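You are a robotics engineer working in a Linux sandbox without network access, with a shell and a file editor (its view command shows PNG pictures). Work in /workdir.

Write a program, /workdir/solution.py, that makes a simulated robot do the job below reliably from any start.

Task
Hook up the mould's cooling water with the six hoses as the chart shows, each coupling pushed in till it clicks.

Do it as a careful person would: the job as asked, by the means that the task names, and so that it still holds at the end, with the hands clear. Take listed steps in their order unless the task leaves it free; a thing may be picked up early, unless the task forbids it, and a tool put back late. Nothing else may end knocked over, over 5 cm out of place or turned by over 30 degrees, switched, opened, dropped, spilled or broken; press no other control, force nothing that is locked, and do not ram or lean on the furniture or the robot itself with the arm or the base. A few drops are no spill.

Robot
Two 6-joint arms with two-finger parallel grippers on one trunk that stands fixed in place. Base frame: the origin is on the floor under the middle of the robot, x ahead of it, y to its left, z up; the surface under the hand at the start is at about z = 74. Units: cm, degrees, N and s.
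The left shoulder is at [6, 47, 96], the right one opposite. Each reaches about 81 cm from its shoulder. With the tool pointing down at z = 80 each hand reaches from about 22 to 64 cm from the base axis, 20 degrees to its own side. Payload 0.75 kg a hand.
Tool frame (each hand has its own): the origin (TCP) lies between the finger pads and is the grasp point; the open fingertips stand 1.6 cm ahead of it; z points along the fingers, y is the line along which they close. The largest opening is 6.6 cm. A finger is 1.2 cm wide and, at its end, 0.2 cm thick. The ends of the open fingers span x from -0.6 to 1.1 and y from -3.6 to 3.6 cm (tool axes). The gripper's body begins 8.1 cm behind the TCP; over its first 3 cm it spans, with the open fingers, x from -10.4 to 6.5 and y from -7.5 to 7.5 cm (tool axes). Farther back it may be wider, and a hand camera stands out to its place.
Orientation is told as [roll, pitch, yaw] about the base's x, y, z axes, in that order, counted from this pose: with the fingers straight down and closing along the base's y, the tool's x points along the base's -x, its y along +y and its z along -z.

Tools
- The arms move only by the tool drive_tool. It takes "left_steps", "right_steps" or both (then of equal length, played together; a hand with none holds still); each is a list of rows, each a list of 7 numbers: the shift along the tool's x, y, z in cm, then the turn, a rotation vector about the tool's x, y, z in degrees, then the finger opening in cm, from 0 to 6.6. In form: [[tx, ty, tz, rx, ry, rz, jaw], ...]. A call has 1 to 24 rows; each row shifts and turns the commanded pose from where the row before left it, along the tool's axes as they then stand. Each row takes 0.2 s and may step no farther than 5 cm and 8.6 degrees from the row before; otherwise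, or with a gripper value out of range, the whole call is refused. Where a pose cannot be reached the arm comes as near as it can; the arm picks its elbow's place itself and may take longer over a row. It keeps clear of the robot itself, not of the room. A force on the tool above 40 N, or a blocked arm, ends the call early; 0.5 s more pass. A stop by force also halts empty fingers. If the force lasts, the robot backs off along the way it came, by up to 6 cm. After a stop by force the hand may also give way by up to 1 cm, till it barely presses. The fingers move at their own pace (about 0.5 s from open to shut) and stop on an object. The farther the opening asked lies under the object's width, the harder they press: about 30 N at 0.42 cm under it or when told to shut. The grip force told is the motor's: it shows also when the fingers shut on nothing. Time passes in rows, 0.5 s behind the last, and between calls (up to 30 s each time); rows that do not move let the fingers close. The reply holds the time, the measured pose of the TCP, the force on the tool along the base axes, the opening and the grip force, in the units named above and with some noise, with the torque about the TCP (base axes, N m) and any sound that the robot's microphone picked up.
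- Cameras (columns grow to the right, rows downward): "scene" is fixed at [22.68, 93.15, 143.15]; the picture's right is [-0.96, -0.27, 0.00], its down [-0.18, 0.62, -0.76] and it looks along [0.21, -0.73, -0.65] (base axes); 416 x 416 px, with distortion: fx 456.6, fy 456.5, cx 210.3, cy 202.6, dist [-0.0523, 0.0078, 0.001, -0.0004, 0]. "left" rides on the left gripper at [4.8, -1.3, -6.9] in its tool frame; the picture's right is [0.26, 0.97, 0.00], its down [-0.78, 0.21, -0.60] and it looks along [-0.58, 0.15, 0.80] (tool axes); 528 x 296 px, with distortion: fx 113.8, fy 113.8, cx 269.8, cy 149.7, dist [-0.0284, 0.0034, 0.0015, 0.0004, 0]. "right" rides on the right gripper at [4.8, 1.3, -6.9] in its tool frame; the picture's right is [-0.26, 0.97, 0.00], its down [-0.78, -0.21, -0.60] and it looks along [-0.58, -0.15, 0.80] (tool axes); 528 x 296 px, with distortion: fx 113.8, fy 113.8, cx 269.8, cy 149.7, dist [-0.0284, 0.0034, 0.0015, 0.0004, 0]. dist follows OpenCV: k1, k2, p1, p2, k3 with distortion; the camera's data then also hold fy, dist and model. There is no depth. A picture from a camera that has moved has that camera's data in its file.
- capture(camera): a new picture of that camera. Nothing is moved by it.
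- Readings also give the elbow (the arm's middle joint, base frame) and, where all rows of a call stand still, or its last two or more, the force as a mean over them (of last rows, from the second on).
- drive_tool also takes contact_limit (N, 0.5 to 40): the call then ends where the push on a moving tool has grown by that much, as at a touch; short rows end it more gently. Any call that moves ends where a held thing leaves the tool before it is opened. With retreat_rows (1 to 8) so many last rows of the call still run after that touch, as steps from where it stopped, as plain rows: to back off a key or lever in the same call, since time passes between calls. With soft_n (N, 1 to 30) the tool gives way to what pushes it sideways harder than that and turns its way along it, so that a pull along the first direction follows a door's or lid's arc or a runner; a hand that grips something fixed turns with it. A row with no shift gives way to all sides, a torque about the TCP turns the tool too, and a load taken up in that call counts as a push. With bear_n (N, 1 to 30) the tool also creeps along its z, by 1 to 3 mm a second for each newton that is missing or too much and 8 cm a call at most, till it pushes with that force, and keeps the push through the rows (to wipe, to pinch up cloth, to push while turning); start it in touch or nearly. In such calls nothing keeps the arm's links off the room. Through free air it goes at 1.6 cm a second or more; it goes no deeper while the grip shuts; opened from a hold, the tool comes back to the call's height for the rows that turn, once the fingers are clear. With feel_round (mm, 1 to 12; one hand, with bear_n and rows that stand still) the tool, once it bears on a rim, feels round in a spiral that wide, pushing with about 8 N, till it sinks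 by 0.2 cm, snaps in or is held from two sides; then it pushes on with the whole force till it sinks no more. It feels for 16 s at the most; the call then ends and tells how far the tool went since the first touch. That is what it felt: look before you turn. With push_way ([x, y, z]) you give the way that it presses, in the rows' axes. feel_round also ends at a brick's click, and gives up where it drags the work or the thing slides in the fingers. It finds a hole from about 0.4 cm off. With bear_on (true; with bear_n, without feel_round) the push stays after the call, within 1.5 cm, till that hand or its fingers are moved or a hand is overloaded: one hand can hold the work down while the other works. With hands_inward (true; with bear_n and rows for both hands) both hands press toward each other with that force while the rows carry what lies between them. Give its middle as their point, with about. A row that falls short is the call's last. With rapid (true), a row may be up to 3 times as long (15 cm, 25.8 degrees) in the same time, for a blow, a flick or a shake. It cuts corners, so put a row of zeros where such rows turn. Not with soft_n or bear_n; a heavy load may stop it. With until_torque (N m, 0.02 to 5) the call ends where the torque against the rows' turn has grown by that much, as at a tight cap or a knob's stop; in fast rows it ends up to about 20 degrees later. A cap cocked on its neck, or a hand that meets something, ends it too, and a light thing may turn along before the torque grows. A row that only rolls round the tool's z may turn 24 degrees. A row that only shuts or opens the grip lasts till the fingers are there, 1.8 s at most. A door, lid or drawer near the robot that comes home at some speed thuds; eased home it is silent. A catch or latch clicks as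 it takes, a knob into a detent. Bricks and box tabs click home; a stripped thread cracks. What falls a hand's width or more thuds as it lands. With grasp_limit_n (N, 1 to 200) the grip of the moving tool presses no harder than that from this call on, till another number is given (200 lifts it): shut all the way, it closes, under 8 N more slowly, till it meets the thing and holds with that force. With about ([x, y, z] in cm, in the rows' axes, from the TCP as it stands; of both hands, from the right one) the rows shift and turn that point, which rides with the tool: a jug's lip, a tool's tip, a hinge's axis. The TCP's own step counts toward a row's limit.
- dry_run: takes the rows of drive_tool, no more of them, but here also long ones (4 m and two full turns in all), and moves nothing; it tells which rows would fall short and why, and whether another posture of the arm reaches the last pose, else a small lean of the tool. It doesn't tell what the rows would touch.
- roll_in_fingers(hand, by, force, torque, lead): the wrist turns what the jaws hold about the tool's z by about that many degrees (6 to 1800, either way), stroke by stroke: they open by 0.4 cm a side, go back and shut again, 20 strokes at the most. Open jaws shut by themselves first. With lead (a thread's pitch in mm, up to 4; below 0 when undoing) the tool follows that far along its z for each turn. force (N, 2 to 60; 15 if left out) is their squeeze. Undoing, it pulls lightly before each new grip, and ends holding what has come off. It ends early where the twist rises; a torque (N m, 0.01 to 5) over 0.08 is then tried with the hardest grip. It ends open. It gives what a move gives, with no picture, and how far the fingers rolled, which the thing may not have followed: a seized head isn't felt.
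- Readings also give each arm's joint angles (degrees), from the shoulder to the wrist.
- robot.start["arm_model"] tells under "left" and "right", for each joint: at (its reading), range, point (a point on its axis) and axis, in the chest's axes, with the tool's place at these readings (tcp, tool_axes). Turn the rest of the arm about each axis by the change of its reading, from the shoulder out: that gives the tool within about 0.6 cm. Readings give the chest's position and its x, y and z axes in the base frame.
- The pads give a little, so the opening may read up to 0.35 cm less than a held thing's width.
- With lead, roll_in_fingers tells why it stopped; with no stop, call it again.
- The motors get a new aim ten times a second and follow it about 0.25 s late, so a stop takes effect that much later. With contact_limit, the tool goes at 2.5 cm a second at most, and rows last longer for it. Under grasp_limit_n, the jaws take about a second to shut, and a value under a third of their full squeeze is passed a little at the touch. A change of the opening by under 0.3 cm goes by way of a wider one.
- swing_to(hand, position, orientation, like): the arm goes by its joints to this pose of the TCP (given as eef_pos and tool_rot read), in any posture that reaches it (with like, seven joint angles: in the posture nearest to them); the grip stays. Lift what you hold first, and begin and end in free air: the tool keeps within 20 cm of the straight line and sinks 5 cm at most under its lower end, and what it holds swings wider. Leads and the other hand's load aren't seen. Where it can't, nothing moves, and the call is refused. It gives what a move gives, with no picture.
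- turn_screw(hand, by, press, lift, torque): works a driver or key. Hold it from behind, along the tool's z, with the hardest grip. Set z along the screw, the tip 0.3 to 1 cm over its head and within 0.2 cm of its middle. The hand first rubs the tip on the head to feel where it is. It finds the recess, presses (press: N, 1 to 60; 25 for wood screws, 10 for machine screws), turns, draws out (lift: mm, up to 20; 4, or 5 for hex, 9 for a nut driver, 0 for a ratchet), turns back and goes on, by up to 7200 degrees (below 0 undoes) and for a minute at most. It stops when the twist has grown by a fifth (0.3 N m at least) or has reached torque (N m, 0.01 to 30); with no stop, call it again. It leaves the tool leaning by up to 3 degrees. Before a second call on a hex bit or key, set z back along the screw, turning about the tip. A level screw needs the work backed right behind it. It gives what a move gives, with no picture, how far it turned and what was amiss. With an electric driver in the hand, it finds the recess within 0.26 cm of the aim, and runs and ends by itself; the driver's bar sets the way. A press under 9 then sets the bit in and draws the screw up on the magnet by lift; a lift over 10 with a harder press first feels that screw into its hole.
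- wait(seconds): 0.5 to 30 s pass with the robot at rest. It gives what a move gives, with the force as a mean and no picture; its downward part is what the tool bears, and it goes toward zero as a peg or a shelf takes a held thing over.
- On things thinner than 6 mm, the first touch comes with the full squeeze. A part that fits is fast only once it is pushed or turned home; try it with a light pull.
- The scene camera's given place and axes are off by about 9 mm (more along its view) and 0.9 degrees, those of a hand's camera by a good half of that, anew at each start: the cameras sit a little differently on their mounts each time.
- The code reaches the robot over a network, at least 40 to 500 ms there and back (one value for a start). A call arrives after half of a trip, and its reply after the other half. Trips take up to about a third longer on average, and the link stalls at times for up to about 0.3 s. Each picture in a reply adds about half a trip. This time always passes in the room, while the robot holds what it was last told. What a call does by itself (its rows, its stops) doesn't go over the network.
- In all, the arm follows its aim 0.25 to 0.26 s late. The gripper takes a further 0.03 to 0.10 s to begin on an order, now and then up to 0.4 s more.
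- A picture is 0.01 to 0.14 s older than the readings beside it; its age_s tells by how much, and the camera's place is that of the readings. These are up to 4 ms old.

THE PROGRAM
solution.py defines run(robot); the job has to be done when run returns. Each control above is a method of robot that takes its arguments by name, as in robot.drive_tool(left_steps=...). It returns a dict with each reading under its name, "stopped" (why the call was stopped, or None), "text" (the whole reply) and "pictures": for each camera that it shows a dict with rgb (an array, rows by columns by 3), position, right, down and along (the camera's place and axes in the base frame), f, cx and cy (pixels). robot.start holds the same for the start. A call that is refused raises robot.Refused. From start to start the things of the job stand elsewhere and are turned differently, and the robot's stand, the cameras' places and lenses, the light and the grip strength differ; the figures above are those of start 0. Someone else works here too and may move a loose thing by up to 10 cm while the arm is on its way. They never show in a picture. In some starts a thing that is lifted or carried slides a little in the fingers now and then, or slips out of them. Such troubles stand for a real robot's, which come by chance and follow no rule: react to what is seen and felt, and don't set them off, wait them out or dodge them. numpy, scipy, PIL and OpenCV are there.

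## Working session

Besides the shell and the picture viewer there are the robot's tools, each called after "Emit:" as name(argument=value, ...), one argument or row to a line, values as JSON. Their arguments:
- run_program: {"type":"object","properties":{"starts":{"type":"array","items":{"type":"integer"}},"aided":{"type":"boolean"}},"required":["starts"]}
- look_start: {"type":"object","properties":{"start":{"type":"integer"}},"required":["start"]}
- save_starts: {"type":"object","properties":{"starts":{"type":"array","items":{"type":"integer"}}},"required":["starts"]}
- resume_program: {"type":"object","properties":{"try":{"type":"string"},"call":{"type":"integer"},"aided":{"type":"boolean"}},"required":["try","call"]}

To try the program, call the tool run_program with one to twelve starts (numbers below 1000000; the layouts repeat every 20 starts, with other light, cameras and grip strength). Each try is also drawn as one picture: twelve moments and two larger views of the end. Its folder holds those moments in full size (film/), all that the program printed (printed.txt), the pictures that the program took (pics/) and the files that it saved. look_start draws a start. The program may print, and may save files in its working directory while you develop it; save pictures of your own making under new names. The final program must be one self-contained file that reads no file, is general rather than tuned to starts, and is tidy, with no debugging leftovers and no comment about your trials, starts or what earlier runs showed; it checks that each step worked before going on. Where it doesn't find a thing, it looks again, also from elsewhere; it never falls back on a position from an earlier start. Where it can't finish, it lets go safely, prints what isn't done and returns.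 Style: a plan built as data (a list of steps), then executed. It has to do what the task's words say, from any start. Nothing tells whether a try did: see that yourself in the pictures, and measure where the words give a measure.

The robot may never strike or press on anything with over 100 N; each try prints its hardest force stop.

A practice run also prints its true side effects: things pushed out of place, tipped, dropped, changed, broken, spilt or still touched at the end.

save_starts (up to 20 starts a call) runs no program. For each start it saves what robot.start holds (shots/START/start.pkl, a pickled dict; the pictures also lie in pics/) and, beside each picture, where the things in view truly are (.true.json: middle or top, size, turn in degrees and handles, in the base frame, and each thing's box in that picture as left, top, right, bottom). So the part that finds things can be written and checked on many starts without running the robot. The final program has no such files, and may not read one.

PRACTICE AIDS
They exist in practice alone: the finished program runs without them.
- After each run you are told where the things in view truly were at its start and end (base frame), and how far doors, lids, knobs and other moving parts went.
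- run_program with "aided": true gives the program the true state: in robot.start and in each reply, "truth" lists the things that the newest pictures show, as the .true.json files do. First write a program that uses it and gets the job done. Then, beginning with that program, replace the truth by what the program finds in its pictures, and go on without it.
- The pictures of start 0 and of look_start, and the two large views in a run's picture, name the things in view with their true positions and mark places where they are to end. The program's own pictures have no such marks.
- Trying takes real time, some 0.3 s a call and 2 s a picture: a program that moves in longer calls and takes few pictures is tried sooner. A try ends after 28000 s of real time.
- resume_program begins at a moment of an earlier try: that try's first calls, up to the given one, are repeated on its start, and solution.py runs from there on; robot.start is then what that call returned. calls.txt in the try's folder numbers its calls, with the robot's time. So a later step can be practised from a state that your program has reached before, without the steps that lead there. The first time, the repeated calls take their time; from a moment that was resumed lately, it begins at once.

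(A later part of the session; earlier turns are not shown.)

Emit:
run_program(
  starts=[0],
  aided=true,
)

```text
start 0: the program ran to its end; ended at 19 s after 25 calls; force stops 0; side effects: none; picture: runs/002_start0/film.png
truly, at the start (base frame, cm): black hose middle [46.5, 57.3, 74.6]; hose coupling middle [56.1, 57.3, 74.9], turned -112.0 degrees; hose coupling middle [53.4, 50.6, 74.9], turned -112.0 degrees; red hose middle [34.3, 38.8, 74.6]; hose coupling middle [44.6, 39.0, 74.9], turned -109.0 degrees; hose coupling middle [42.2, 32.2, 74.9], turned -109.0 degrees; blue hose middle [33.0, 19.2, 74.6]; hose coupling middle [45.4, 17.9, 74.9], turned -113.0 degrees; hose coupling middle [42.7, 11.3, 74.9], turned -113.0 degrees; blue hose middle [26.4, 3.1, 74.6]; hose coupling middle [38.8, 4.0, 74.9], turned -103.0 degrees; hose coupling middle [37.3, -3.0, 74.9], turned -102.0 degrees; red hose middle [29.7, -9.9, 74.6]; hose coupling middle [39.8, -8.4, 74.9], turned -102.0 degrees; hose coupling middle [38.4, -15.4, 74.9], turned -102.0 degrees; black hose middle [33.9, -29.4, 74.6]
truly, at the end (base frame, cm): black hose middle [46.5, 57.3, 74.6]; hose coupling middle [56.1, 57.3, 74.9], turned -112.0 degrees; hose coupling middle [53.4, 50.6, 74.9], turned -112.0 degrees; red hose middle [34.3, 38.8, 74.6]; hose coupling middle [44.6, 39.0, 74.9], turned -109.0 degrees; hose coupling middle [42.2, 32.2, 74.9], turned -109.0 degrees; blue hose middle [33.0, 19.2, 74.6]; hose coupling middle [45.4, 17.9, 74.9], turned -113.0 degrees; hose coupling middle [42.7, 11.3, 74.9], turned -113.0 degrees; blue hose middle [26.4, 3.1, 74.6]; hose coupling middle [38.8, 4.0, 74.9], turned -103.0 degrees; hose coupling middle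 [37.3, -3.0, 74.9], turned -102.0 degrees; red hose middle [29.7, -9.9, 74.6]; hose coupling middle [39.8, -8.4, 74.9], turned -102.0 degrees; hose coupling middle [38.4, -15.4, 74.9], turned -102.0 degrees; black hose middle [33.9, -29.4, 74.6]
 0.0, 100.1, 0.0, 71.7, 28.8], 'left_elbow': [15.28, 41.83, 124.75], 'right_eef_pos': [28.68, -4.53, 105.36], 'right_tool_rot': [-0.7, 0.4, 0.1], 'right_wrist_force': [-0.7, -0.9, -0.3], 'right_moment': [0.04, -0.01, 0.0], 'right_grip_width': 6.58, 'right_grip_force': 0.0, 'right_joint angles': [61.9, 26.9, 0.0, 53.0, 0.1, 100.9, 61.7], 'right_elbow': [14.99, -30.57, 120.07], "left joints allow a turn about the tool's z of": [200.0, -140.0], 'chest position': [-0.01, 0.01, 96.0], 'chest axes': [[1.0, 0.0, 0.0], [0.0, 1.0, 0.0], [0.0, 0.0, 1.0]]}
[]
1.4 [40. 28. 95.] [0, 0, 0] [39.81, 28.31, 95.21] [0.2, 0.3, -0.1] [-7.0, 4.3, -0.4] None
taken dict_keys(['stopped', 'text', 'taken', 'truth', 'pictures'])
2.3 [40. 28. 95.] [0, 0, 0] [39.85, 28.22, 95.17] [0.2, 0.2, -0.1] [-5.8, 4.4, -0.9] None
3.0 [40. 28. 95.] [0, 0, 0] [39.87, 28.21, 95.18] [0.2, 0.2, -0.1] [-5.5, 3.0, -0.4] None
4.2 [45. 28. 88.] [0, -20, 0] [45.29, 27.92, 88.75] [-0.3, -20.2, 0.4] [1.5, -1.0, 3.5] None
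5.5 [50. 28. 83.] [0, -20, 0] [49.69, 28.07, 83.19] [0.2, -19.6, 0.0] [-6.3, 3.0, 1.6] None
6.5 [50. 28. 83.] [0, -20, 0] [49.77, 28.04, 83.14] [0.2, -19.7, 0.0] [-5.6, 3.4, 2.1] None
7.3 [50.  28.3 83. ] [0, -20, 0] [49.9, 28.21, 83.16] [0.2, -19.8, -0.1] [-2.5, 0.7, 2.2] None
8.1 [50.  28.6 83. ] [0, -20, 0] [50.05, 28.42, 83.16] [0.2, -19.9, -0.1] [0.7, -1.2, 1.6] None
8.8 [50.  28.9 83. ] [0, -20, 0] [50.12, 28.74, 83.07] [0.2, -19.8, -0.1] [4.3, -2.9, 1.9] None
9.6 [50.  28.6 83. ] [0, -20, 0] [50.11, 28.73, 83.06] [0.2, -19.8, 0.0] [1.2, 1.2, 0.4] None
10.4 [50.  28.3 83. ] [0, -20, 0] [50.0, 28.44, 83.06] [0.0, -19.8, 0.0] [-4.4, 3.8, 0.3] None
11.2 [50. 28. 83.] [0, -20, 0] [49.9, 28.15, 83.1] [0.0, -19.9, 0.1] [-5.6, 4.6, 0.8] None
11.9 [50.  28.  83.3] [0, -20, 0] [49.88, 28.19, 83.13] [0.1, -19.7, 0.1] [-5.3, 3.2, 0.0] None
12.7 [50.  28.  83.6] [0, -20, 0] [49.81, 28.23, 83.14] [0.4, -19.4, 0.0] [-3.9, 2.9, -2.1] None
13.5 [50.  28.  83.9] [0, -20, 0] [49.71, 28.31, 83.12] [0.6, -19.1, 0.0] [-3.4, 0.6, -2.6] None
14.2 [50.  28.  83.6] [0, -20, 0] [49.73, 28.3, 83.15] [0.5, -19.1, 0.0] [-2.8, 1.6, -1.6] None
15.0 [50.  28.  83.3] [0, -20, 0] [49.82, 28.21, 83.19] [0.4, -19.4, 0.0] [-2.2, 0.3, 1.0] None
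15.8 [50. 28. 83.] [0, -20, 0] [49.99, 28.13, 83.24] [0.1, -19.8, 0.0] [-1.1, 1.1, 2.6] None
17.6 [50. 10. 83.] [0, -20, 0] [50.09, 10.39, 83.06] [0.4, -20.1, -0.3] [-8.2, 7.7, 0.4] None
19.0 [45. 10. 83.] [0, -40, 0] [45.22, 10.46, 81.48] [2.5, -39.2, -1.2] [5.3, -7.7, -3.7] None
```

```bash
cd /workdir; ls
```

```text
pics
runs
shots
solution.py
start0
v
```

```bash
cd /workdir; ls -R runs/002_start0; head -c 3000 runs/002_start0/printed.txt; cat runs/002_start0/calls.txt | head -5 | cut -c1-300; python3 -c "
import pickle,cv2,numpy as np
L=pickle.load(open('runs/002_start0/log.pkl','rb'))
ims=[l['pictures']['left']['rgb'] for l in L if l['pictures']]
ims=[cv2.resize(i[::-1,::-1],None,fx=2,fy=2,interpolation=cv2.INTER_CUBIC) for i in ims]
ims.append(ims[0]*0)
g=np.vstack([np.hstack(ims[r*2:r*2+2]) for r in range(3)])
cv2.imwrite('v/all.png',g[...,::-1])
print(L[2].get('truth'))
print(L[-1]['truth'])
"
```

```text
runs/002_start0:
calls.txt
film
film.png
log.pkl
pics
printed.txt
solution.py

runs/002_start0/film:
00_0s.png
01_0s.png
02_5s.png
03_5s.png
04_5s.png
05_11s.png
06_11s.png
07_18s.png
08_18s.png
09_18s.png
10_19s.png
11_19s.png

runs/002_start0/pics:
000_left.json
000_left.png
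000_right.json
000_right.png
000_scene.json
000_scene.png
002_left.json
002_left.png
006_left.json
006_left.png
009_left.json
009_left.png
026_left.json
026_left.png
028_left.json
028_left.png
/workdir/runs/002_start0 ['Refused', 'start']
t: 1.4
left_eef_pos: [39.81, 28.31, 95.21]
left_tool_rot: [0.2, 0.3, -0.1]
left_wrist_force: [-7.0, 4.3, -0.4]
left_moment: [0.15, 0.22, -0.02]
left_grip_width: 6.61
left_grip_force: 0.1
left_joint angles: [29.0, 8.6, 0.0, 100.1, 0.0, 71.7, 28.8]
left_elbow: [15.28, 41.83, 124.75]
right_eef_pos: [28.68, -4.53, 105.36]
right_tool_rot: [-0.7, 0.4, 0.1]
right_wrist_force: [-0.7, -0.9, -0.3]
right_moment: [0.04, -0.01, 0.0]
right_grip_width: 6.58
right_grip_force: 0.0
right_joint angles: [61.9, 26.9, 0.0, 53.0, 0.1, 100.9, 61.7]
right_elbow: [14.99, -30.57, 120.07]
left joints allow a turn about the tool's z of: [200.0, -140.0]
chest position: [-0.01, 0.01, 96.0]
chest axes: [[1.0, 0.0, 0.0], [0.0, 1.0, 0.0], [0.0, 0.0, 1.0]]
{'stopped': None, 't': 1.4, 'left_eef_pos': [39.81, 28.31, 95.21], 'left_tool_rot': [0.2, 0.3, -0.1], 'left_wrist_force': [-7.0, 4.3, -0.4], 'left_moment': [0.15, 0.22, -0.02], 'left_grip_width': 6.61, 'left_grip_force': 0.1, 'left_joint angles': [29.0, 8.6, 0.0, 100.1, 0.0, 71.7, 28.8], 'left_elbow': [15.28, 41.83, 124.75], 'right_eef_pos': [28.68, -4.53, 105.36], 'right_tool_rot': [-0.7, 0.4, 0.1], 'right_wrist_force': [-0.7, -0.9, -0.3], 'right_moment': [0.04, -0.01, 0.0], 'right_grip_width': 6.58, 'right_grip_force': 0.0, 'right_joint angles': [61.9, 26.9, 0.0, 53.0, 0.1, 100.9, 61.7], 'right_elbow': [14.99, -30.57, 120.07], "left joints allow a turn about the tool's z of": [200.0, -140.0], 'chest position': [-0.01, 0.01, 96.0], 'chest axes': [[1.0, 0.0, 0.0], [0.0, 1.0, 0.0], [0.0, 0.0, 1.0]]}
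[]
1.4 [40. 28. 95.] [0, 0, 0] [39.81, 28.31, 95.21] [0.2, 0.3, -0.1] [-7.0, 4.3, -0.4] None
taken dict_keys(['stopped', 'text', 'taken', 'truth', 'pictures'])
2.3 [40. 28. 95.] [0, 0, 0] [39.85, 28.22, 95.17] [0.2, 0.2, -0.1] [-5.8, 4.4, -0.9] None
3.0 [40. 28. 95.] [0, 0, 0] [39.87, 28.21, 95.18] [0.2, 0.2, -0.1] [-5.5, 3.0, -0.4] None
4.2 [45. 28. 88.] [0, -20, 0] [45.29, 27.92, 88.75] [-0.3, -20.2, 0.4] [1.5, -1.0, 3.5] None
5.5 [50. 28. 83.] [0, -20, 0] [49.69, 28.07, 83.19] [0.2, -19.6, 0.0] [-6.3, 3.0, 1.6] None
6.5 [50. 28. 83.] [0, -20, 0] [49.77, 28.04, 83.14] [0.2, -19.7, 0.0] [-5.6, 3.4, 2.1] None
7.3 [50.  28.3 83. ] [0, -20, 0] [49.9, 28.21, 83.16] [0.2, -19.8, -0.1] [-2.5, 0.7, 2.2] None
8.1 [50.  28.6 83. ] [0, -20, 0] [50.05, 28.42, 83.16] [0.2, -19.9, -0.1] [0.7, -1.2, 1.6] None
8.8 [50.  28.9 83. ] [0, -20, 0] [50.12, 28.74, 83.07] [0.2, -19.8, -0.1] [4.3, -2.9, 1.9] None
9.6 [50.  28.6 83. ] [0, -20, 0] [50.11, 28.73, 83.06] [0.2, -19.8, 0.0] [1.2, 1.2, 0.4] None
10.4 [50.  28.3 83. ] [0, -20, 0] [50.0, 28.44, 83.06] [0.0, -19.8, 0.0] [-4.4, 3.8, 0.3] None
11.2 [50. 28. 83.] [0, -20, 0] [49.9, 28.15, 83.1] [0.0, -19.9, 0.1] [-5.6, 4.6, 0.8] None
11.9 [50.  28.  83.3] [0, -20, 0] [49.88, 28.19, 83.13] [0.1, -19.7, 0.1] [-5.3, 3.2, 0.0] None
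12.7 [50.  28.  83.6] [0, -20, 0] [49.81, 28.23, 83.14] [0.4, -19.4, 0.0] [-3.9, 2.9, -2.1] None
13.5 [50.  28.  83.9] [0, -20, 0] [1 1.4 s drive_tool
2 1.4 s capture
3 2.3 s drive_tool
4 3.0 s drive_tool
5 4.2 s drive_tool
[{'name': 'black hose', 'centre': [46.5, 57.3, 74.6], 'corners': [[42.1, 56.1, 74.4], [50.8, 51.7, 74.9], [53.5, 58.4, 74.9], [44.3, 61.3, 74.4]], 'top_z': 74.9}, {'name': 'hose coupling', 'centre': [56.1, 57.3, 74.9], 'size': [1.8, 1.8, 6.0], 'yaw': -112.0, 'tilt': 90, 'foot_top_z': [74.0, 75.8]}, {'name': 'hose coupling', 'centre': [53.4, 50.6, 74.9], 'size': [1.8, 1.8, 6.0], 'yaw': -112.0, 'tilt': 90, 'foot_top_z': [74.0, 75.8]}, {'name': 'red hose', 'centre': [34.3, 38.8, 74.6], 'corners': [[29.0, 38.0, 74.4], [39.5, 33.1, 74.9], [41.9, 39.9, 74.9], [30.6, 42.7, 74.4]], 'top_z': 74.9}, {'name': 'hose coupling', 'centre': [44.6, 39.0, 74.9], 'size': [1.8, 1.8, 6.0], 'yaw': -109.0, 'tilt': 90, 'foot_top_z': [74.0, 75.8]}, {'name': 'hose coupling', 'centre': [42.2, 32.2, 74.9], 'size': [1.8, 1.8, 6.0], 'yaw': -109.0, 'tilt': 90, 'foot_top_z': [74.0, 75.8]}, {'name': 'blue hose', 'centre': [33.0, 19.2, 74.6], 'corners': [[25.7, 19.6, 74.5], [40.1, 12.4, 74.9], [42.9, 19.0, 74.9], [27.6, 24.2, 74.5]], 'top_z': 74.9}, {'name': 'hose coupling', 'centre': [45.4, 17.9, 74.9], 'size': [1.8, 1.8, 6.0], 'yaw': -113.0, 'tilt': 90, 'foot_top_z': [74.0, 75.8]}, {'name': 'hose coupling', 'centre': [42.7, 11.3, 74.9], 'size': [1.8, 1.8, 6.0], 'yaw': -113.0, 'tilt': 90, 'foot_top_z': [74.0, 75.8]}, {'name': 'blue hose', 'centre': [26.4, 3.1, 74.6], 'corners': [[19.1, 2.2, 74.5], [34.5, -2.4, 74.9], [36.1, 4.7, 74.9], [20.1, 7.0, 74.5]], 'top_z': 74.9}, {'name': 'hose coupling', 'centre': [38.8, 4.0, 74.9], 'size': [1.8, 1.8, 6.0], 'yaw': -103.0, 'tilt': 90, 'foot_top_z':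 [74.0, 75.8]}, {'name': 'hose coupling', 'centre': [37.3, -3.0, 74.9], 'size': [1.8, 1.8, 6.0], 'yaw': -102.0, 'tilt': 90, 'foot_top_z': [74.0, 75.8]}, {'name': 'red hose', 'centre': [29.7, -9.9, 74.6], 'corners': [[24.5, -11.3, 74.4], [35.6, -14.8, 74.9], [37.1, -7.8, 74.9], [25.5, -6.5, 74.4]], 'top_z': 74.9}, {'name': 'hose coupling', 'centre': [39.8, -8.4, 74.9], 'size': [1.8, 1.8, 6.0], 'yaw': -102.0, 'tilt': 90, 'foot_top_z': [74.0, 75.8]}, {'name': 'hose coupling', 'centre': [38.4, -15.4, 74.9], 'size': [1.8, 1.8, 6.0], 'yaw': -102.0, 'tilt': 90, 'foot_top_z': [74.0, 75.8]}, {'name': 'black hose', 'centre': [33.9, -29.4, 74.6], 'corners': [[30.2, -26.5, 74.4], [30.2, -32.2, 74.4], [39.9, -33.0, 74.9], [39.9, -25.7, 74.9]], 'top_z': 74.9}]
[{'name': 'black hose', 'centre': [46.5, 57.3, 74.6], 'corners': [[42.1, 56.1, 74.4], [50.8, 51.7, 74.9], [53.5, 58.4, 74.9], [44.3, 61.3, 74.4]], 'top_z': 74.9}, {'name': 'hose coupling', 'centre': [56.1, 57.3, 74.9], 'size': [1.8, 1.8, 6.0], 'yaw': -112.0, 'tilt': 90, 'foot_top_z': [74.0, 75.8]}, {'name': 'hose coupling', 'centre': [53.4, 50.6, 74.9], 'size': [1.8, 1.8, 6.0], 'yaw': -112.0, 'tilt': 90, 'foot_top_z': [74.0, 75.8]}, {'name': 'red hose', 'centre': [34.3, 38.8, 74.6], 'corners': [[29.0, 38.0, 74.4], [39.5, 33.1, 74.9], [41.9, 39.9, 74.9], [30.6, 42.7, 74.4]], 'top_z': 74.9}, {'name': 'hose coupling', 'centre': [44.6, 39.0, 74.9], 'size': [1.8, 1.8, 6.0], 'yaw': -109.0, 'tilt': 90, 'foot_top_z': [74.0, 75.8]}, {'name': 'hose coupling', 'centre': [42.2, 32.2, 74.9], 'size': [1.8, 1.8, 6.0], 'yaw': -109.0, 'tilt': 90, 'foot_top_z': [74.0, 75.8]}, {'name': 'blue hose', 'centre': [33.0, 19.2, 74.6], 'corners': [[25.7, 19.6, 74.5], [40.1, 12.4, 74.9], [42.9, 19.0, 74.9], [27.6, 24.2, 74.5]], 'top_z': 74.9}, {'name': 'hose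 coupling', 'centre': [45.4, 17.9, 74.9], 'size': [1.8, 1.8, 6.0], 'yaw': -113.0, 'tilt': 90, 'foot_top_z': [74.0, 75.8]}, {'name': 'hose coupling', 'centre': [42.7, 11.3, 74.9], 'size': [1.8, 1.8, 6.0], 'yaw': -113.0, 'tilt': 90, 'foot_top_z': [74.0, 75.8]}, {'name': 'blue hose', 'centre': [26.4, 3.1, 74.6], 'corners': [[19.1, 2.2, 74.5], [34.5, -2.4, 74.9], [36.1, 4.7, 74.9], [20.1, 7.0, 74.5]], 'top_z': 74.9}, {'name': 'hose coupling', 'centre': [38.8, 4.0, 74.9], 'size': [1.8, 1.8, 6.0], 'yaw': -103.0, 'tilt': 90, 'foot_top_z': [74.0, 75.8]}, {'name': 'hose coupling', 'centre': [37.3, -3.0, 74.9], 'size': [1.8, 1.8, 6.0], 'yaw': -102.0, 'tilt': 90, 'foot_top_z': [74.0, 75.8]}, {'name': 'red hose', 'centre': [29.7, -9.9, 74.6], 'corners': [[24.5, -11.3, 74.4], [35.6, -14.8, 74.9], [37.1, -7.8, 74.9], [25.5, -6.5, 74.4]], 'top_z': 74.9}, {'name': 'hose coupling', 'centre': [39.8, -8.4, 74.9], 'size': [1.8, 1.8, 6.0], 'yaw': -102.0, 'tilt': 90, 'foot_top_z': [74.0, 75.8]}, {'name': 'hose coupling', 'centre': [38.4, -15.4, 74.9], 'size': [1.8, 1.8, 6.0], 'yaw': -102.0, 'tilt': 90, 'foot_top_z': [74.0, 75.8]}, {'name': 'black hose', 'centre': [33.9, -29.4, 74.6], 'corners': [[30.2, -26.5, 74.4], [30.2, -32.2, 74.4], [39.9, -33.0, 74.9], [39.9, -25.7, 74.9]], 'top_z': 74.9}]
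```

View /workdir/v/all.png

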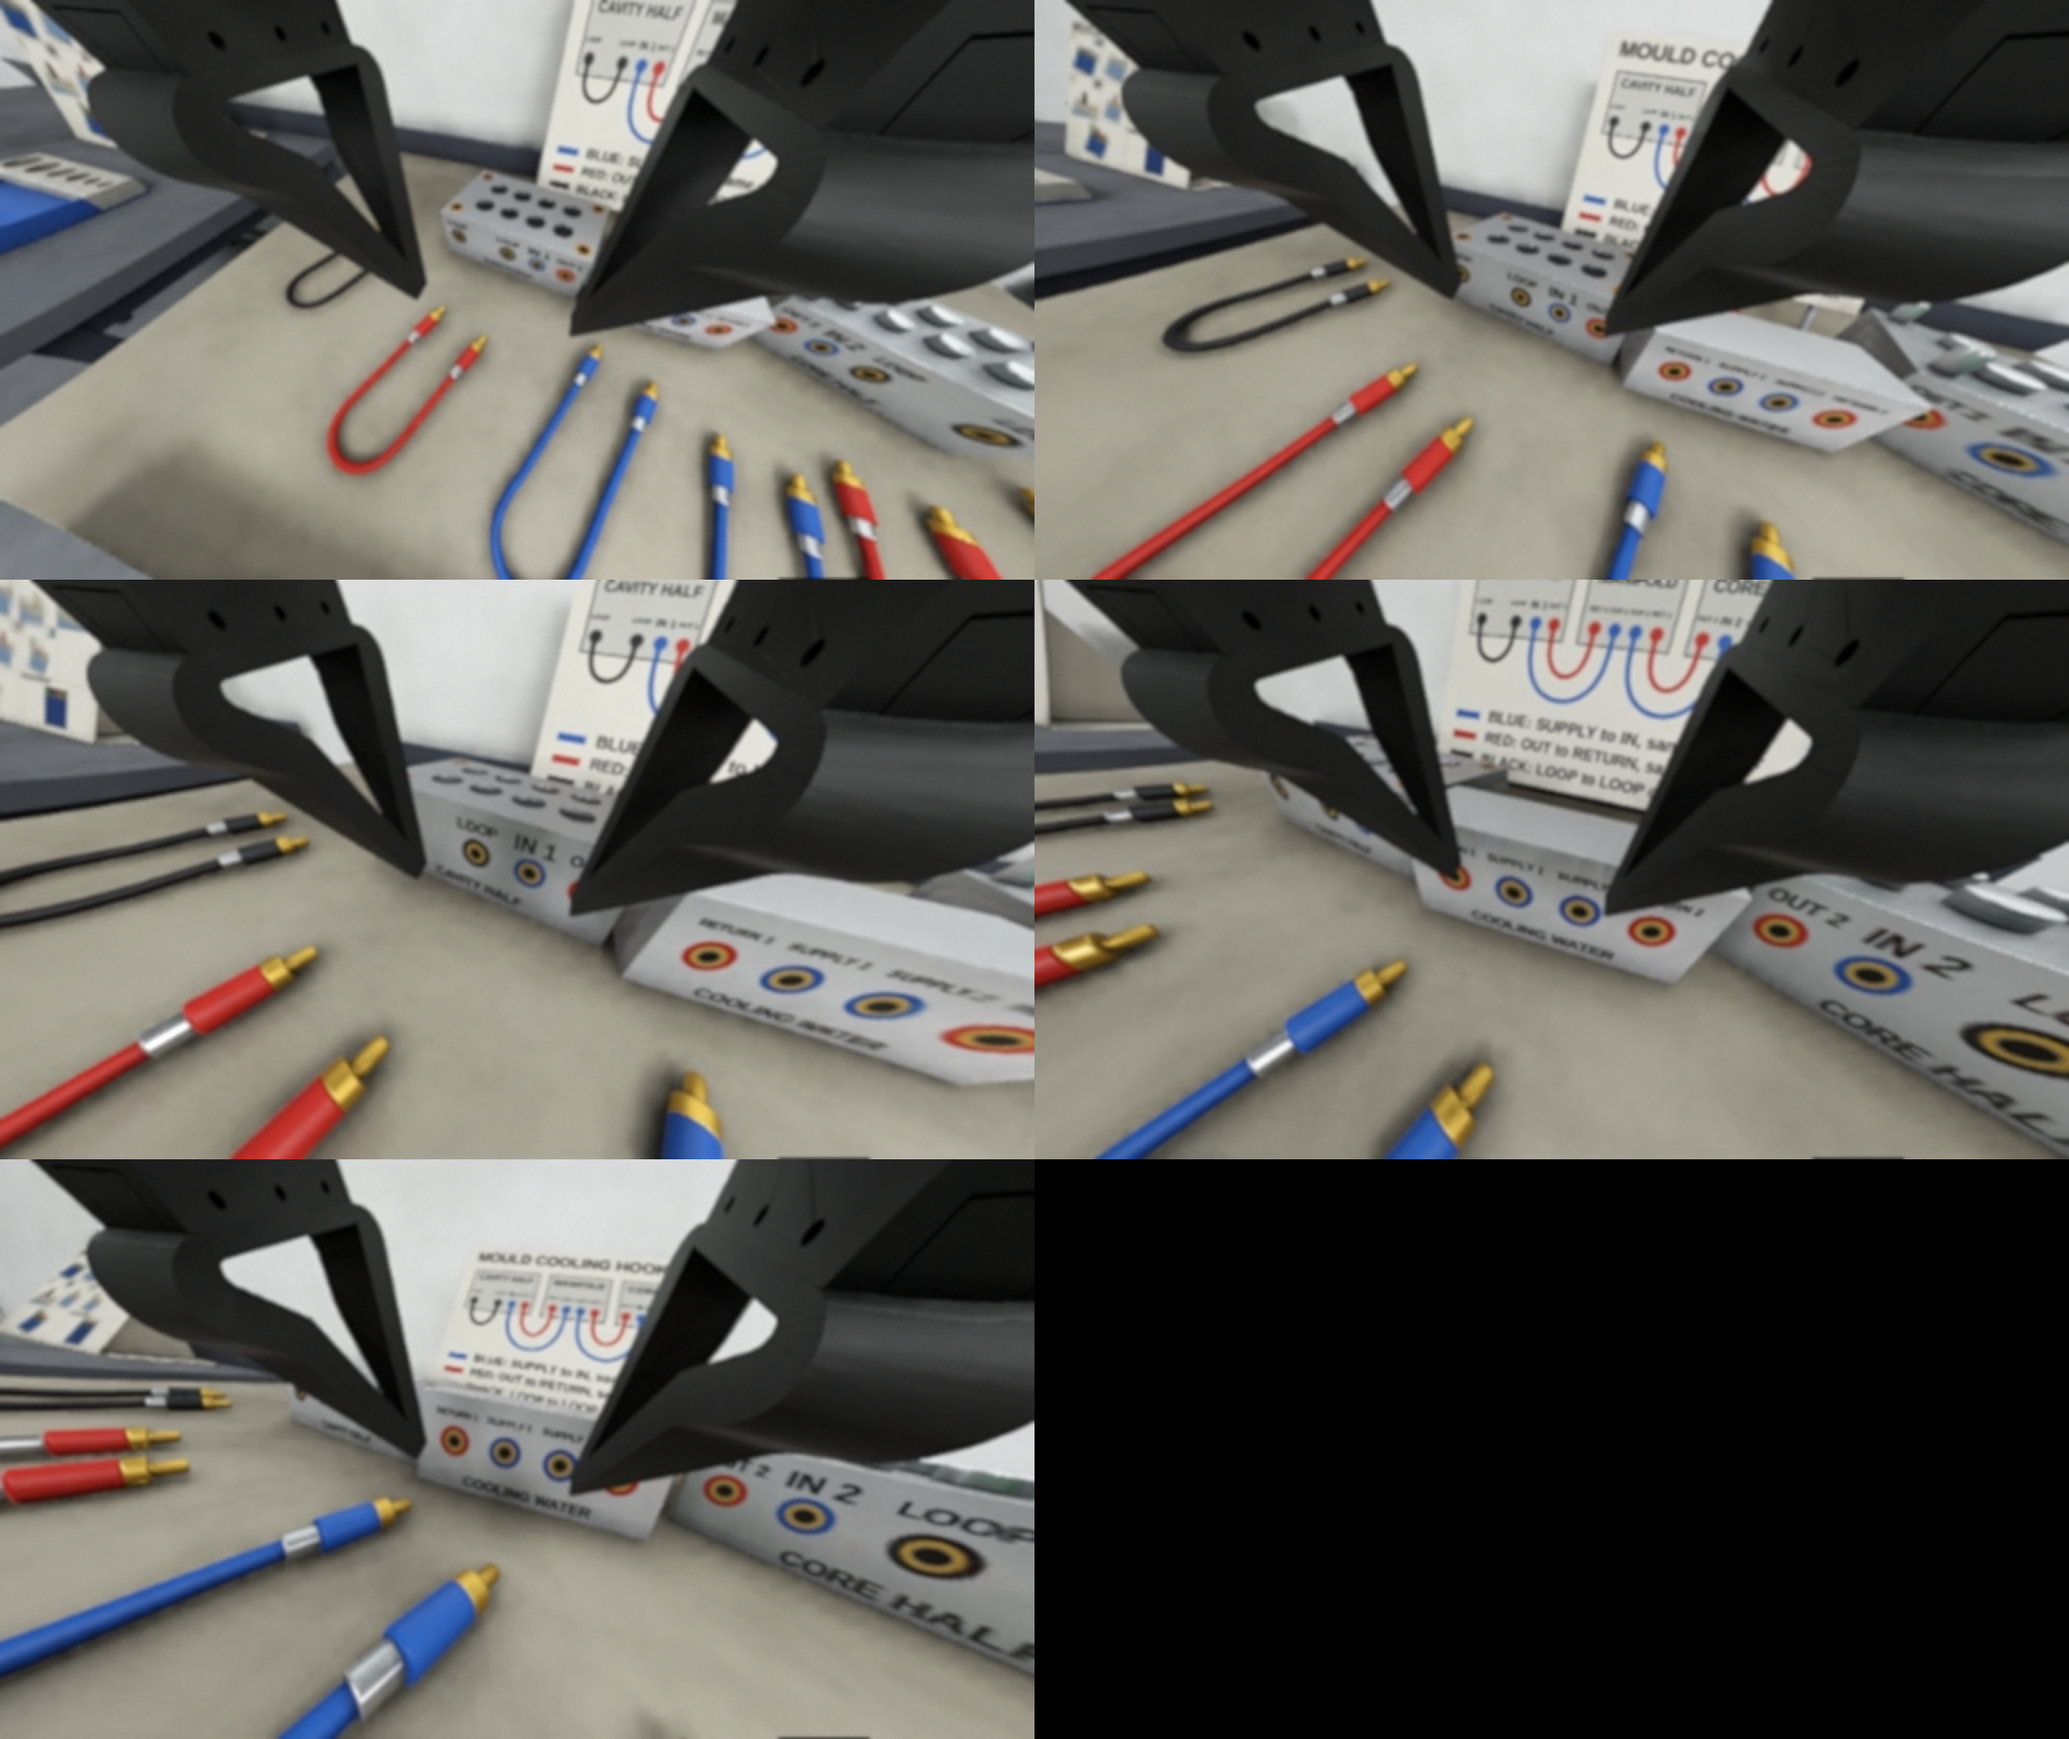

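```bash
mkdir -p /workdir/dev; cd /workdir; cat > dev/kin.py <<'EOF'
import numpy as np
from scipy.spatial.transform import Rotation as Rot
DOWN=np.diag([-1.,1,-1])
def rot(rpy): return Rot.from_euler('xyz',rpy,degrees=True).as_matrix()@DOWN
def rpy(R): return Rot.from_matrix(R@DOWN).as_euler('xyz',degrees=True)
def expm(v): return Rot.from_rotvec(v).as_matrix()
def logm(R): return Rot.from_matrix(R).as_rotvec()
USE=[0,1,3,4,5,6]
class Kin:
    def __init__(s,start,side):
        m=start['arm_model'][side]
        o=np.array([0,0,96.])
        s.q0=np.radians(m['at'])[USE]; s.pt=np.array(m['point'])[USE]+o
        a=np.array(m['axis'])[USE]; s.ax=a/np.linalg.norm(a,axis=1)[:,None]
        s.p0=np.array(m['tcp'])+o; s.R0=Rot.from_matrix(np.array(m['tool_axes']).T).as_matrix()
        s.lim=np.radians(m['range'])[USE]
    def fk(s,q,jac=False):
        R=np.eye(3);t=np.zeros(3);A=[];P=[]
        for i in range(6):
            A.append(R@s.ax[i]);P.append(R@s.pt[i]+t)
            E=expm(s.ax[i]*(q[i]-s.q0[i])); t=t+R@(s.pt[i]-E@s.pt[i]); R=R@E
        p=R@s.p0+t;R=R@s.R0
        if not jac: return p,R
        A=np.array(A);P=np.array(P)
        return p,R,np.vstack([np.cross(A,p-P).T,A.T])
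    def ik(s,p,R,q):
        q=q.copy();W=np.array([1,1,1,20,20,20.])
        for i in range(60):
            p1,R1,J=s.fk(q,True); e=np.r_[p-p1,logm(R@R1.T)]*W
            if np.linalg.norm(e)<1e-4: break
            J=J*W[:,None]; d=np.linalg.solve(J.T@J+0.01*np.eye(6),J.T@e); q+=d*min(1,0.3/np.abs(d).max())
        return q
def rows_to(p,R,p1,R1,jaw,step=3.,turn=7.):
    rv=np.degrees(logm(R.T@R1))
    n=int(max(1,np.ceil(np.linalg.norm(p1-p)/step),np.ceil(np.linalg.norm(rv)/turn)))
    out=[];d=(p1-p)/n;Q=R.copy();dR=expm(np.radians(rv/n))
    for i in range(n):
        out.append([*map(float,Q.T@d),*map(float,rv/n),jaw]);Q=Q@dR
    return out
EOF
cat dev/kin.py > solution.py; cat >> solution.py <<'EOF'
import pickle,time
def run(robot):
    log=[];s=robot.start;side='left';K=Kin(s,side)
    st={'p':np.array(s[side+'_eef_pos']),'R':rot(s[side+'_tool_rot'])}
    def go(p1,R1,tag,hold=0):
        t0=time.time()
        r=robot.drive_tool(**{side+'_steps':rows_to(st['p'],st['R'],p1,R1,2.)+[[0,0,0,0,0,0,2.]]*hold})
        st['p'],st['R']=p1,R1
        log.append((tag,p1,R1,r,time.time()-t0))
    p=np.array([50,15,90.]);R=rot([0,-25,0])
    go(p,R,'go');go(p,R,'hold',5)
    q=K.ik(p,R,K.q0)
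    for k in [1,2,3,4,5,6,5,4,3,2,1,0,-1,-2,-3,-4,-5,-6,-6,-6,0,0,10,10,0,0,-10,0]:
        go(*K.fk(q+np.radians(0.4*k)*np.array([1,1,-1,1,1,1])),k)
    pickle.dump((s,log),open('log.pkl','wb'))
EOF
```

```text
(no output)
```

Emit:
run_program(
  starts=[0,3,27],
)

```text
start 0: the program ran to its end; ended at 27 s after 30 calls; force stops 0; side effects: none; picture: runs/003_start0/film.png
truly, at the start (base frame, cm): black hose middle [46.5, 57.3, 74.6]; hose coupling middle [56.1, 57.3, 74.9], turned -112.0 degrees; hose coupling middle [53.4, 50.6, 74.9], turned -112.0 degrees; red hose middle [34.3, 38.8, 74.6]; hose coupling middle [44.6, 39.0, 74.9], turned -109.0 degrees; hose coupling middle [42.2, 32.2, 74.9], turned -109.0 degrees; blue hose middle [33.0, 19.2, 74.6]; hose coupling middle [45.4, 17.9, 74.9], turned -113.0 degrees; hose coupling middle [42.7, 11.3, 74.9], turned -113.0 degrees; blue hose middle [26.4, 3.1, 74.6]; hose coupling middle [38.8, 4.0, 74.9], turned -103.0 degrees; hose coupling middle [37.3, -3.0, 74.9], turned -102.0 degrees; red hose middle [29.7, -9.9, 74.6]; hose coupling middle [39.8, -8.4, 74.9], turned -102.0 degrees; hose coupling middle [38.4, -15.4, 74.9], turned -102.0 degrees; black hose middle [33.9, -29.4, 74.6]
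truly, at the end (base frame, cm): black hose middle [46.5, 57.3, 74.6]; hose coupling middle [56.1, 57.3, 74.9], turned -112.0 degrees; hose coupling middle [53.4, 50.6, 74.9], turned -112.0 degrees; red hose middle [34.3, 38.8, 74.6]; hose coupling middle [44.6, 39.0, 74.9], turned -109.0 degrees; hose coupling middle [42.2, 32.2, 74.9], turned -109.0 degrees; blue hose middle [33.0, 19.2, 74.6]; hose coupling middle [45.4, 17.9, 74.9], turned -113.0 degrees; hose coupling middle [42.7, 11.3, 74.9], turned -113.0 degrees; blue hose middle [26.4, 3.1, 74.6]; hose coupling middle [38.8, 4.0, 74.9], turned -103.0 degrees; hose coupling middle [37.3, -3.0, 74.9], turned -102.0 degrees; red hose middle [29.7, -9.9, 74.6]; hose coupling middle [39.8, -8.4, 74.9], turned -102.0 degrees; hose coupling middle [38.4, -15.4, 74.9], turned -102.0 degrees; black hose middle [33.9, -29.4, 74.6]

start 3: the program ran to its end; ended at 28 s after 30 calls; force stops 0; side effects: none; picture: runs/003_start3/film.png
truly, at the start (base frame, cm): black hose middle [42.5, 46.8, 74.6]; hose coupling middle [51.7, 49.6, 74.9], turned -96.0 degrees; hose coupling middle [51.0, 42.4, 74.9], turned -95.0 degrees; red hose middle [30.2, 17.5, 74.6]; hose coupling middle [39.4, 22.2, 74.9], turned -84.0 degrees; hose coupling middle [40.2, 15.0, 74.9], turned -84.0 degrees; blue hose middle [26.6, 8.5, 74.6]; hose coupling middle [38.9, 10.5, 74.9], turned -98.0 degrees; hose coupling middle [38.0, 3.4, 74.9], turned -98.0 degrees; blue hose middle [27.8, -3.0, 74.6]; hose coupling middle [40.3, -3.0, 74.9], turned -107.0 degrees; hose coupling middle [38.2, -9.9, 74.9], turned -107.0 degrees; red hose middle [36.9, -15.2, 74.6]; hose coupling middle [46.9, -12.6, 74.9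], turned -96.0 degrees; hose coupling middle [46.1, -19.8, 74.9], turned -96.0 degrees; black hose middle [37.6, -35.0, 74.6]
truly, at the end (base frame, cm): black hose middle [42.5, 46.8, 74.6]; hose coupling middle [51.7, 49.6, 74.9], turned -96.0 degrees; hose coupling middle [51.0, 42.4, 74.9], turned -95.0 degrees; red hose middle [30.2, 17.5, 74.6]; hose coupling middle [39.4, 22.2, 74.9], turned -84.0 degrees; hose coupling middle [40.2, 15.0, 74.9], turned -84.0 degrees; blue hose middle [26.6, 8.5, 74.6]; hose coupling middle [38.9, 10.5, 74.9], turned -98.0 degrees; hose coupling middle [38.0, 3.4, 74.9], turned -98.0 degrees; blue hose middle [27.8, -3.0, 74.6]; hose coupling middle [40.3, -3.0, 74.9], turned -107.0 degrees; hose coupling middle [38.2, -9.9, 74.9], turned -107.0 degrees; red hose middle [36.9, -15.2, 74.6]; hose coupling middle [46.9, -12.6, 74.9], turned -96.0 degrees; hose coupling middle [46.1, -19.8, 74.9], turned -96.0 degrees; black hose middle [37.6, -35.0, 74.6]

start 27: the program ran to its end; ended at 28 s after 30 calls; force stops 0; side effects: none; picture: runs/003_start27/film.png
truly, at the start (base frame, cm): black hose middle [52.1, 35.0, 74.6]; hose coupling middle [59.5, 41.1, 74.9], turned -73.0 degrees; hose coupling middle [61.7, 34.2, 74.9], turned -72.0 degrees; red hose middle [37.1, 14.5, 74.6]; hose coupling middle [47.3, 16.0, 74.9], turned -102.0 degrees; hose coupling middle [45.8, 9.0, 74.9], turned -102.0 degrees; blue hose middle [32.1, -0.4, 74.6]; hose coupling middle [44.6, -0.2, 74.9], turned -106.0 degrees; hose coupling middle [42.6, -7.1, 74.9], turned -106.0 degrees; blue hose middle [34.4, -18.7, 74.6]; hose coupling middle [46.4, -15.3, 74.9], turned -91.0 degrees; hose coupling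 middle [46.3, -22.5, 74.9], turned -91.0 degrees; red hose middle [27.8, -30.1, 74.6]; hose coupling middle [36.2, -24.2, 74.9], turned -76.0 degrees; hose coupling middle [38.0, -31.2, 74.9], turned -76.0 degrees; black hose middle [34.7, -44.1, 74.6]
truly, at the end (base frame, cm): black hose middle [52.1, 35.0, 74.6]; hose coupling middle [59.5, 41.1, 74.9], turned -73.0 degrees; hose coupling middle [61.7, 34.2, 74.9], turned -72.0 degrees; red hose middle [37.1, 14.5, 74.6]; hose coupling middle [47.3, 16.0, 74.9], turned -102.0 degrees; hose coupling middle [45.8, 9.0, 74.9], turned -102.0 degrees; blue hose middle [32.1, -0.4, 74.6]; hose coupling middle [44.6, -0.2, 74.9], turned -106.0 degrees; hose coupling middle [42.6, -7.1, 74.9], turned -106.0 degrees; blue hose middle [34.4, -18.7, 74.6]; hose coupling middle [46.4, -15.3, 74.9], turned -91.0 degrees; hose coupling middle [46.3, -22.5, 74.9], turned -91.0 degrees; red hose middle [27.8, -30.1, 74.6]; hose coupling middle [36.2, -24.2, 74.9], turned -76.0 degrees; hose coupling middle [38.0, -31.2, 74.9], turned -76.0 degrees; black hose middle [34.7, -44.1, 74.6]
```

```bash
cd /workdir; ls runs; cat > dev/an1.py <<'EOF'
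import pickle,sys,glob
sys.path.insert(0,'dev')
from kin import *
np.set_printoptions(precision=2,suppress=True,linewidth=200)
for n,f in enumerate(sorted(glob.glob('runs/*/log.pkl'))[-3:]):
    s,log=pickle.load(open(f,'rb'));K=Kin(s,'left')
    print(f,np.mean([l[4] for l in log]),K.p0,s['left_eef_pos'],rpy(K.R0),s['left_tool_rot'])
    E=[];T=[]
    for tag,p,R,r,dt in log:
        qr=np.radians(r['left_joint angles'])[USE]
        qm=K.ik(np.array(r['left_eef_pos']),rot(r['left_tool_rot']),qr);qc=K.ik(p,R,qr)
        J=K.fk(qm,True)[2];tau=J.T@np.r_[np.array(r['left_wrist_force'])/100,r['left_moment']]
        E.append(np.degrees(qc-qm));T.append(tau)
        if n==0: print(tag,r['t'],np.degrees(qc-qm),tau,np.abs(np.degrees(qm-qr)).max().round(2))
    E=np.array(E);T=np.array(T)
    print('err range',E.min(0),E.max(0)); print('k',[np.polyfit(E[:,j],T[:,j],1) for j in range(6)])
EOF
python3 dev/an1.py
```

```text
002_start0
003_start0
003_start27
003_start3
runs/003_start0/log.pkl 1.0050962607065836 [ 39.5   36.74 100.89] [39.5, 36.74, 100.89] [ 0.13  0.58 -0.01] [0.1, 0.6, 0.0]
go 2.5 [ 0.02  0.14 -0.12  0.02 -0.88  0.01] [-0.72  0.18  2.61  0.17  2.    0.02] 0.12
hold 4.2 [ 0.02  0.14 -0.11  0.01 -0.38  0.02] [-0.17 -0.32  1.01  0.15  0.98  0.04] 0.06
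1 5.0 [ 0.09  0.38 -0.5   0.41  0.03 -0.02] [-0.79  0.21  2.25  0.03  1.59 -0.02] 0.08
2 5.8 [ 0.13  0.38 -0.62  0.43  0.32  0.17] [-1.26  0.95  3.07  0.    1.77 -0.03] 0.05
3 6.5 [ 0.02  0.13 -0.09  0.56 -0.37 -0.01] [-0.69  0.85  3.06  0.11  1.77 -0.07] 0.11
4 7.3 [ 0.16  0.35 -0.49  0.56  0.19  0.34] [-0.91  1.16  2.88  0.03  1.61 -0.05] 0.15
5 8.1 [ 0.06  0.26 -0.47  0.64  0.17 -0.1 ] [-0.41  0.82  2.75  0.17  1.56 -0.05] 0.09
6 8.9 [ 0.02  0.37 -0.6   0.76  0.24 -0.41] [-0.44  0.59  2.79  0.13  1.66 -0.06] 0.06
5 9.6 [-0.28 -0.07 -0.03  0.43 -0.23 -0.35] [-0.98  0.82  2.61  0.2   1.53  0.09] 0.06
4 10.4 [-0.23 -0.46  0.41  0.03 -0.71 -0.32] [ 0.2  -0.25  0.07  0.16  0.25  0.04] 0.07
3 11.2 [-0.25 -0.87  0.66  0.26 -0.74 -0.43] [ 0.65 -0.78 -1.76  0.08 -0.9   0.07] 0.06
2 11.9 [-0.3  -1.23  0.43  0.15 -0.4  -0.48] [ 0.63 -0.98 -2.73 -0.08 -1.46  0.07] 0.12
1 12.7 [-0.15 -1.65  0.88 -0.28 -0.78  0.21] [ 0.51 -0.49 -2.57 -0.09 -1.56  0.06] 0.11
0 13.5 [-0.13 -1.87  0.45 -0.16 -0.4   0.14] [ 0.32 -0.26 -2.93 -0.18 -1.86  0.03] 0.14
-1 14.3 [-0.23 -2.03  0.7   0.12 -0.77 -0.3 ] [ 1.37  0.45 -2.13  0.19 -1.75  0.05] 0.08
-2 15.0 [-0.15 -1.93  0.68 -0.15 -0.54 -0.16] [ 0.58  0.4  -2.41 -0.11 -1.71  0.  ] 0.05
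-3 15.8 [-0.12 -1.93  0.67 -0.14 -0.64  0.11] [ 0.19  0.11 -2.58 -0.23 -1.71  0.02] 0.06
-4 16.6 [-0.24 -2.08  0.89 -0.05 -0.94  0.02] [ 1.15 -0.04 -2.93  0.03 -1.98  0.06] 0.18
-5 17.6 [-0.28 -2.06  0.66  0.32 -0.63 -0.01] [ 1.08  0.31 -2.48 -0.07 -1.75  0.  ] 0.08
-6 18.4 [-0.19 -1.9   0.62 -0.17 -0.58  0.2 ] [ 0.74  0.31 -2.72 -0.1  -1.91  0.03] 0.12
-6 19.2 [-0.21 -1.82  0.43  0.12 -0.4   0.04] [ 0.67 -0.09 -2.64 -0.12 -1.66  0.04] 0.07
-6 20.0 [-0.2  -1.8   0.42  0.12 -0.4   0.05] [ 0.18  0.15 -2.47 -0.23 -1.58  0.  ] 0.05
0 20.7 [ 0.05  0.39 -0.63  0.81  0.13  0.  ] [-0.58  1.05  2.89  0.13  1.53 -0.06] 0.18
0 21.5 [ 0.04  0.33 -0.54  0.66  0.08  0.02] [-0.59  0.37  2.64  0.06  1.62 -0.06] 0.19
10 22.5 [ 0.09  0.12 -0.24  0.66 -0.15  0.12] [-0.66  0.92  2.94  0.08  1.72 -0.05] 0.11
10 23.2 [ 0.08  0.06 -0.15  0.55 -0.24  0.17] [-0.92  0.22  2.61 -0.05  1.74 -0.03] 0.09
0 24.2 [-0.22 -1.86  0.46  0.08 -0.52 -0.45] [ 0.74 -0.2  -2.85 -0.02 -1.84  0.12] 0.05
0 25.0 [-0.18 -1.9   0.54  0.15 -0.64 -0.26] [ 0.62  0.32 -2.56 -0.04 -1.88  0.05] 0.1
-10 26.0 [-0.11 -1.8   0.62 -0.41 -0.69  0.2 ] [ 0.74  0.14 -2.63 -0.06 -1.7   0.07] 0.11
0 27.1 [ 0.01  0.42 -0.79  0.77  0.32 -0.22] [-0.65  0.84  3.01  0.16  1.72 -0.04] 0.08
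err range [-0.3  -2.08 -0.79 -0.41 -0.94 -0.48] [0.16 0.42 0.89 0.81 0.32 0.34]
k [array([-4.19, -0.35]), array([0.26, 0.46]), array([-4.54,  0.59]), array([ 0.19, -0.03]), array([3.1 , 1.01]), array([-0.08,  0.01])]
runs/003_start27/log.pkl 1.006608525911967 [34.57  7.66 98.39] [34.56, 7.67, 98.39] [ 0.69  0.47 -0.06] [0.7, 0.5, 0.0]
err range [-0.34 -1.94 -0.84 -0.96 -0.67 -0.39] [0.3  1.04 0.97 0.03 0.57 0.54]
k [array([-2.59,  0.03]), array([0.17, 0.23]), array([-4.27,  0.5 ]), array([0.15, 0.09]), array([3.25, 0.27]), array([-0.07,  0.03])]
runs/003_start3/log.pkl 1.0139153560002645 [ 40.45  21.1  100.86] [40.44, 21.11, 100.85] [ 0.33  0.58 -0.04] [0.3, 0.6, 0.0]
err range [-0.45 -1.71 -0.75 -0.64 -1.18 -0.5 ] [0.43 1.15 0.77 0.39 0.22 1.02]
k [array([-2.27,  0.05]), array([0.17, 0.28]), array([-3.66,  0.04]), array([0.01, 0.03]), array([1.13, 0.22]), array([-0.05,  0.02])]
```

```bash
cd /workdir; cat dev/kin.py > solution.py; cat >> solution.py <<'EOF'
import pickle,time
def run(robot):
    log=[];s=robot.start
    st={a:(np.array(s[a+'_eef_pos']),rot(s[a+'_tool_rot'])) for a in('left','right')}
    def go(side,p1,R1,jaw):
        rows=rows_to(*st[side],p1,R1,jaw,4.5,8)+[[0,0,0,0,0,0,jaw]]*3
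        r=robot.drive_tool(**{side+'_steps':rows})
        st[side]=(p1,R1); return r
    go('right',np.array([33,-38,102.]),rot([0,0,0]),6.6)
    for side,sg in(('left',1),('right',-1)):
        for x,y,z,pt,jaw in [(38,32,98,0,0),(38,10,98,0,0),(40,5,95,-25,6.6),(45,5,90,-45,6.6),(45,15,88,-20,0),(45,25,90,-45,6.6),(45,40,90,-20,6.6),(33,38,102,0,6.6)]:
            r=go(side,np.array([x,sg*y,z*1.]),rot([0,pt,0]),jaw)
            if z<100:
                c=robot.capture(camera=side); log.append((side,r,c['pictures'][side],c.get('truth')))
    pickle.dump((s,log),open('log.pkl','wb'))
EOF
```

```text
(no output)
```

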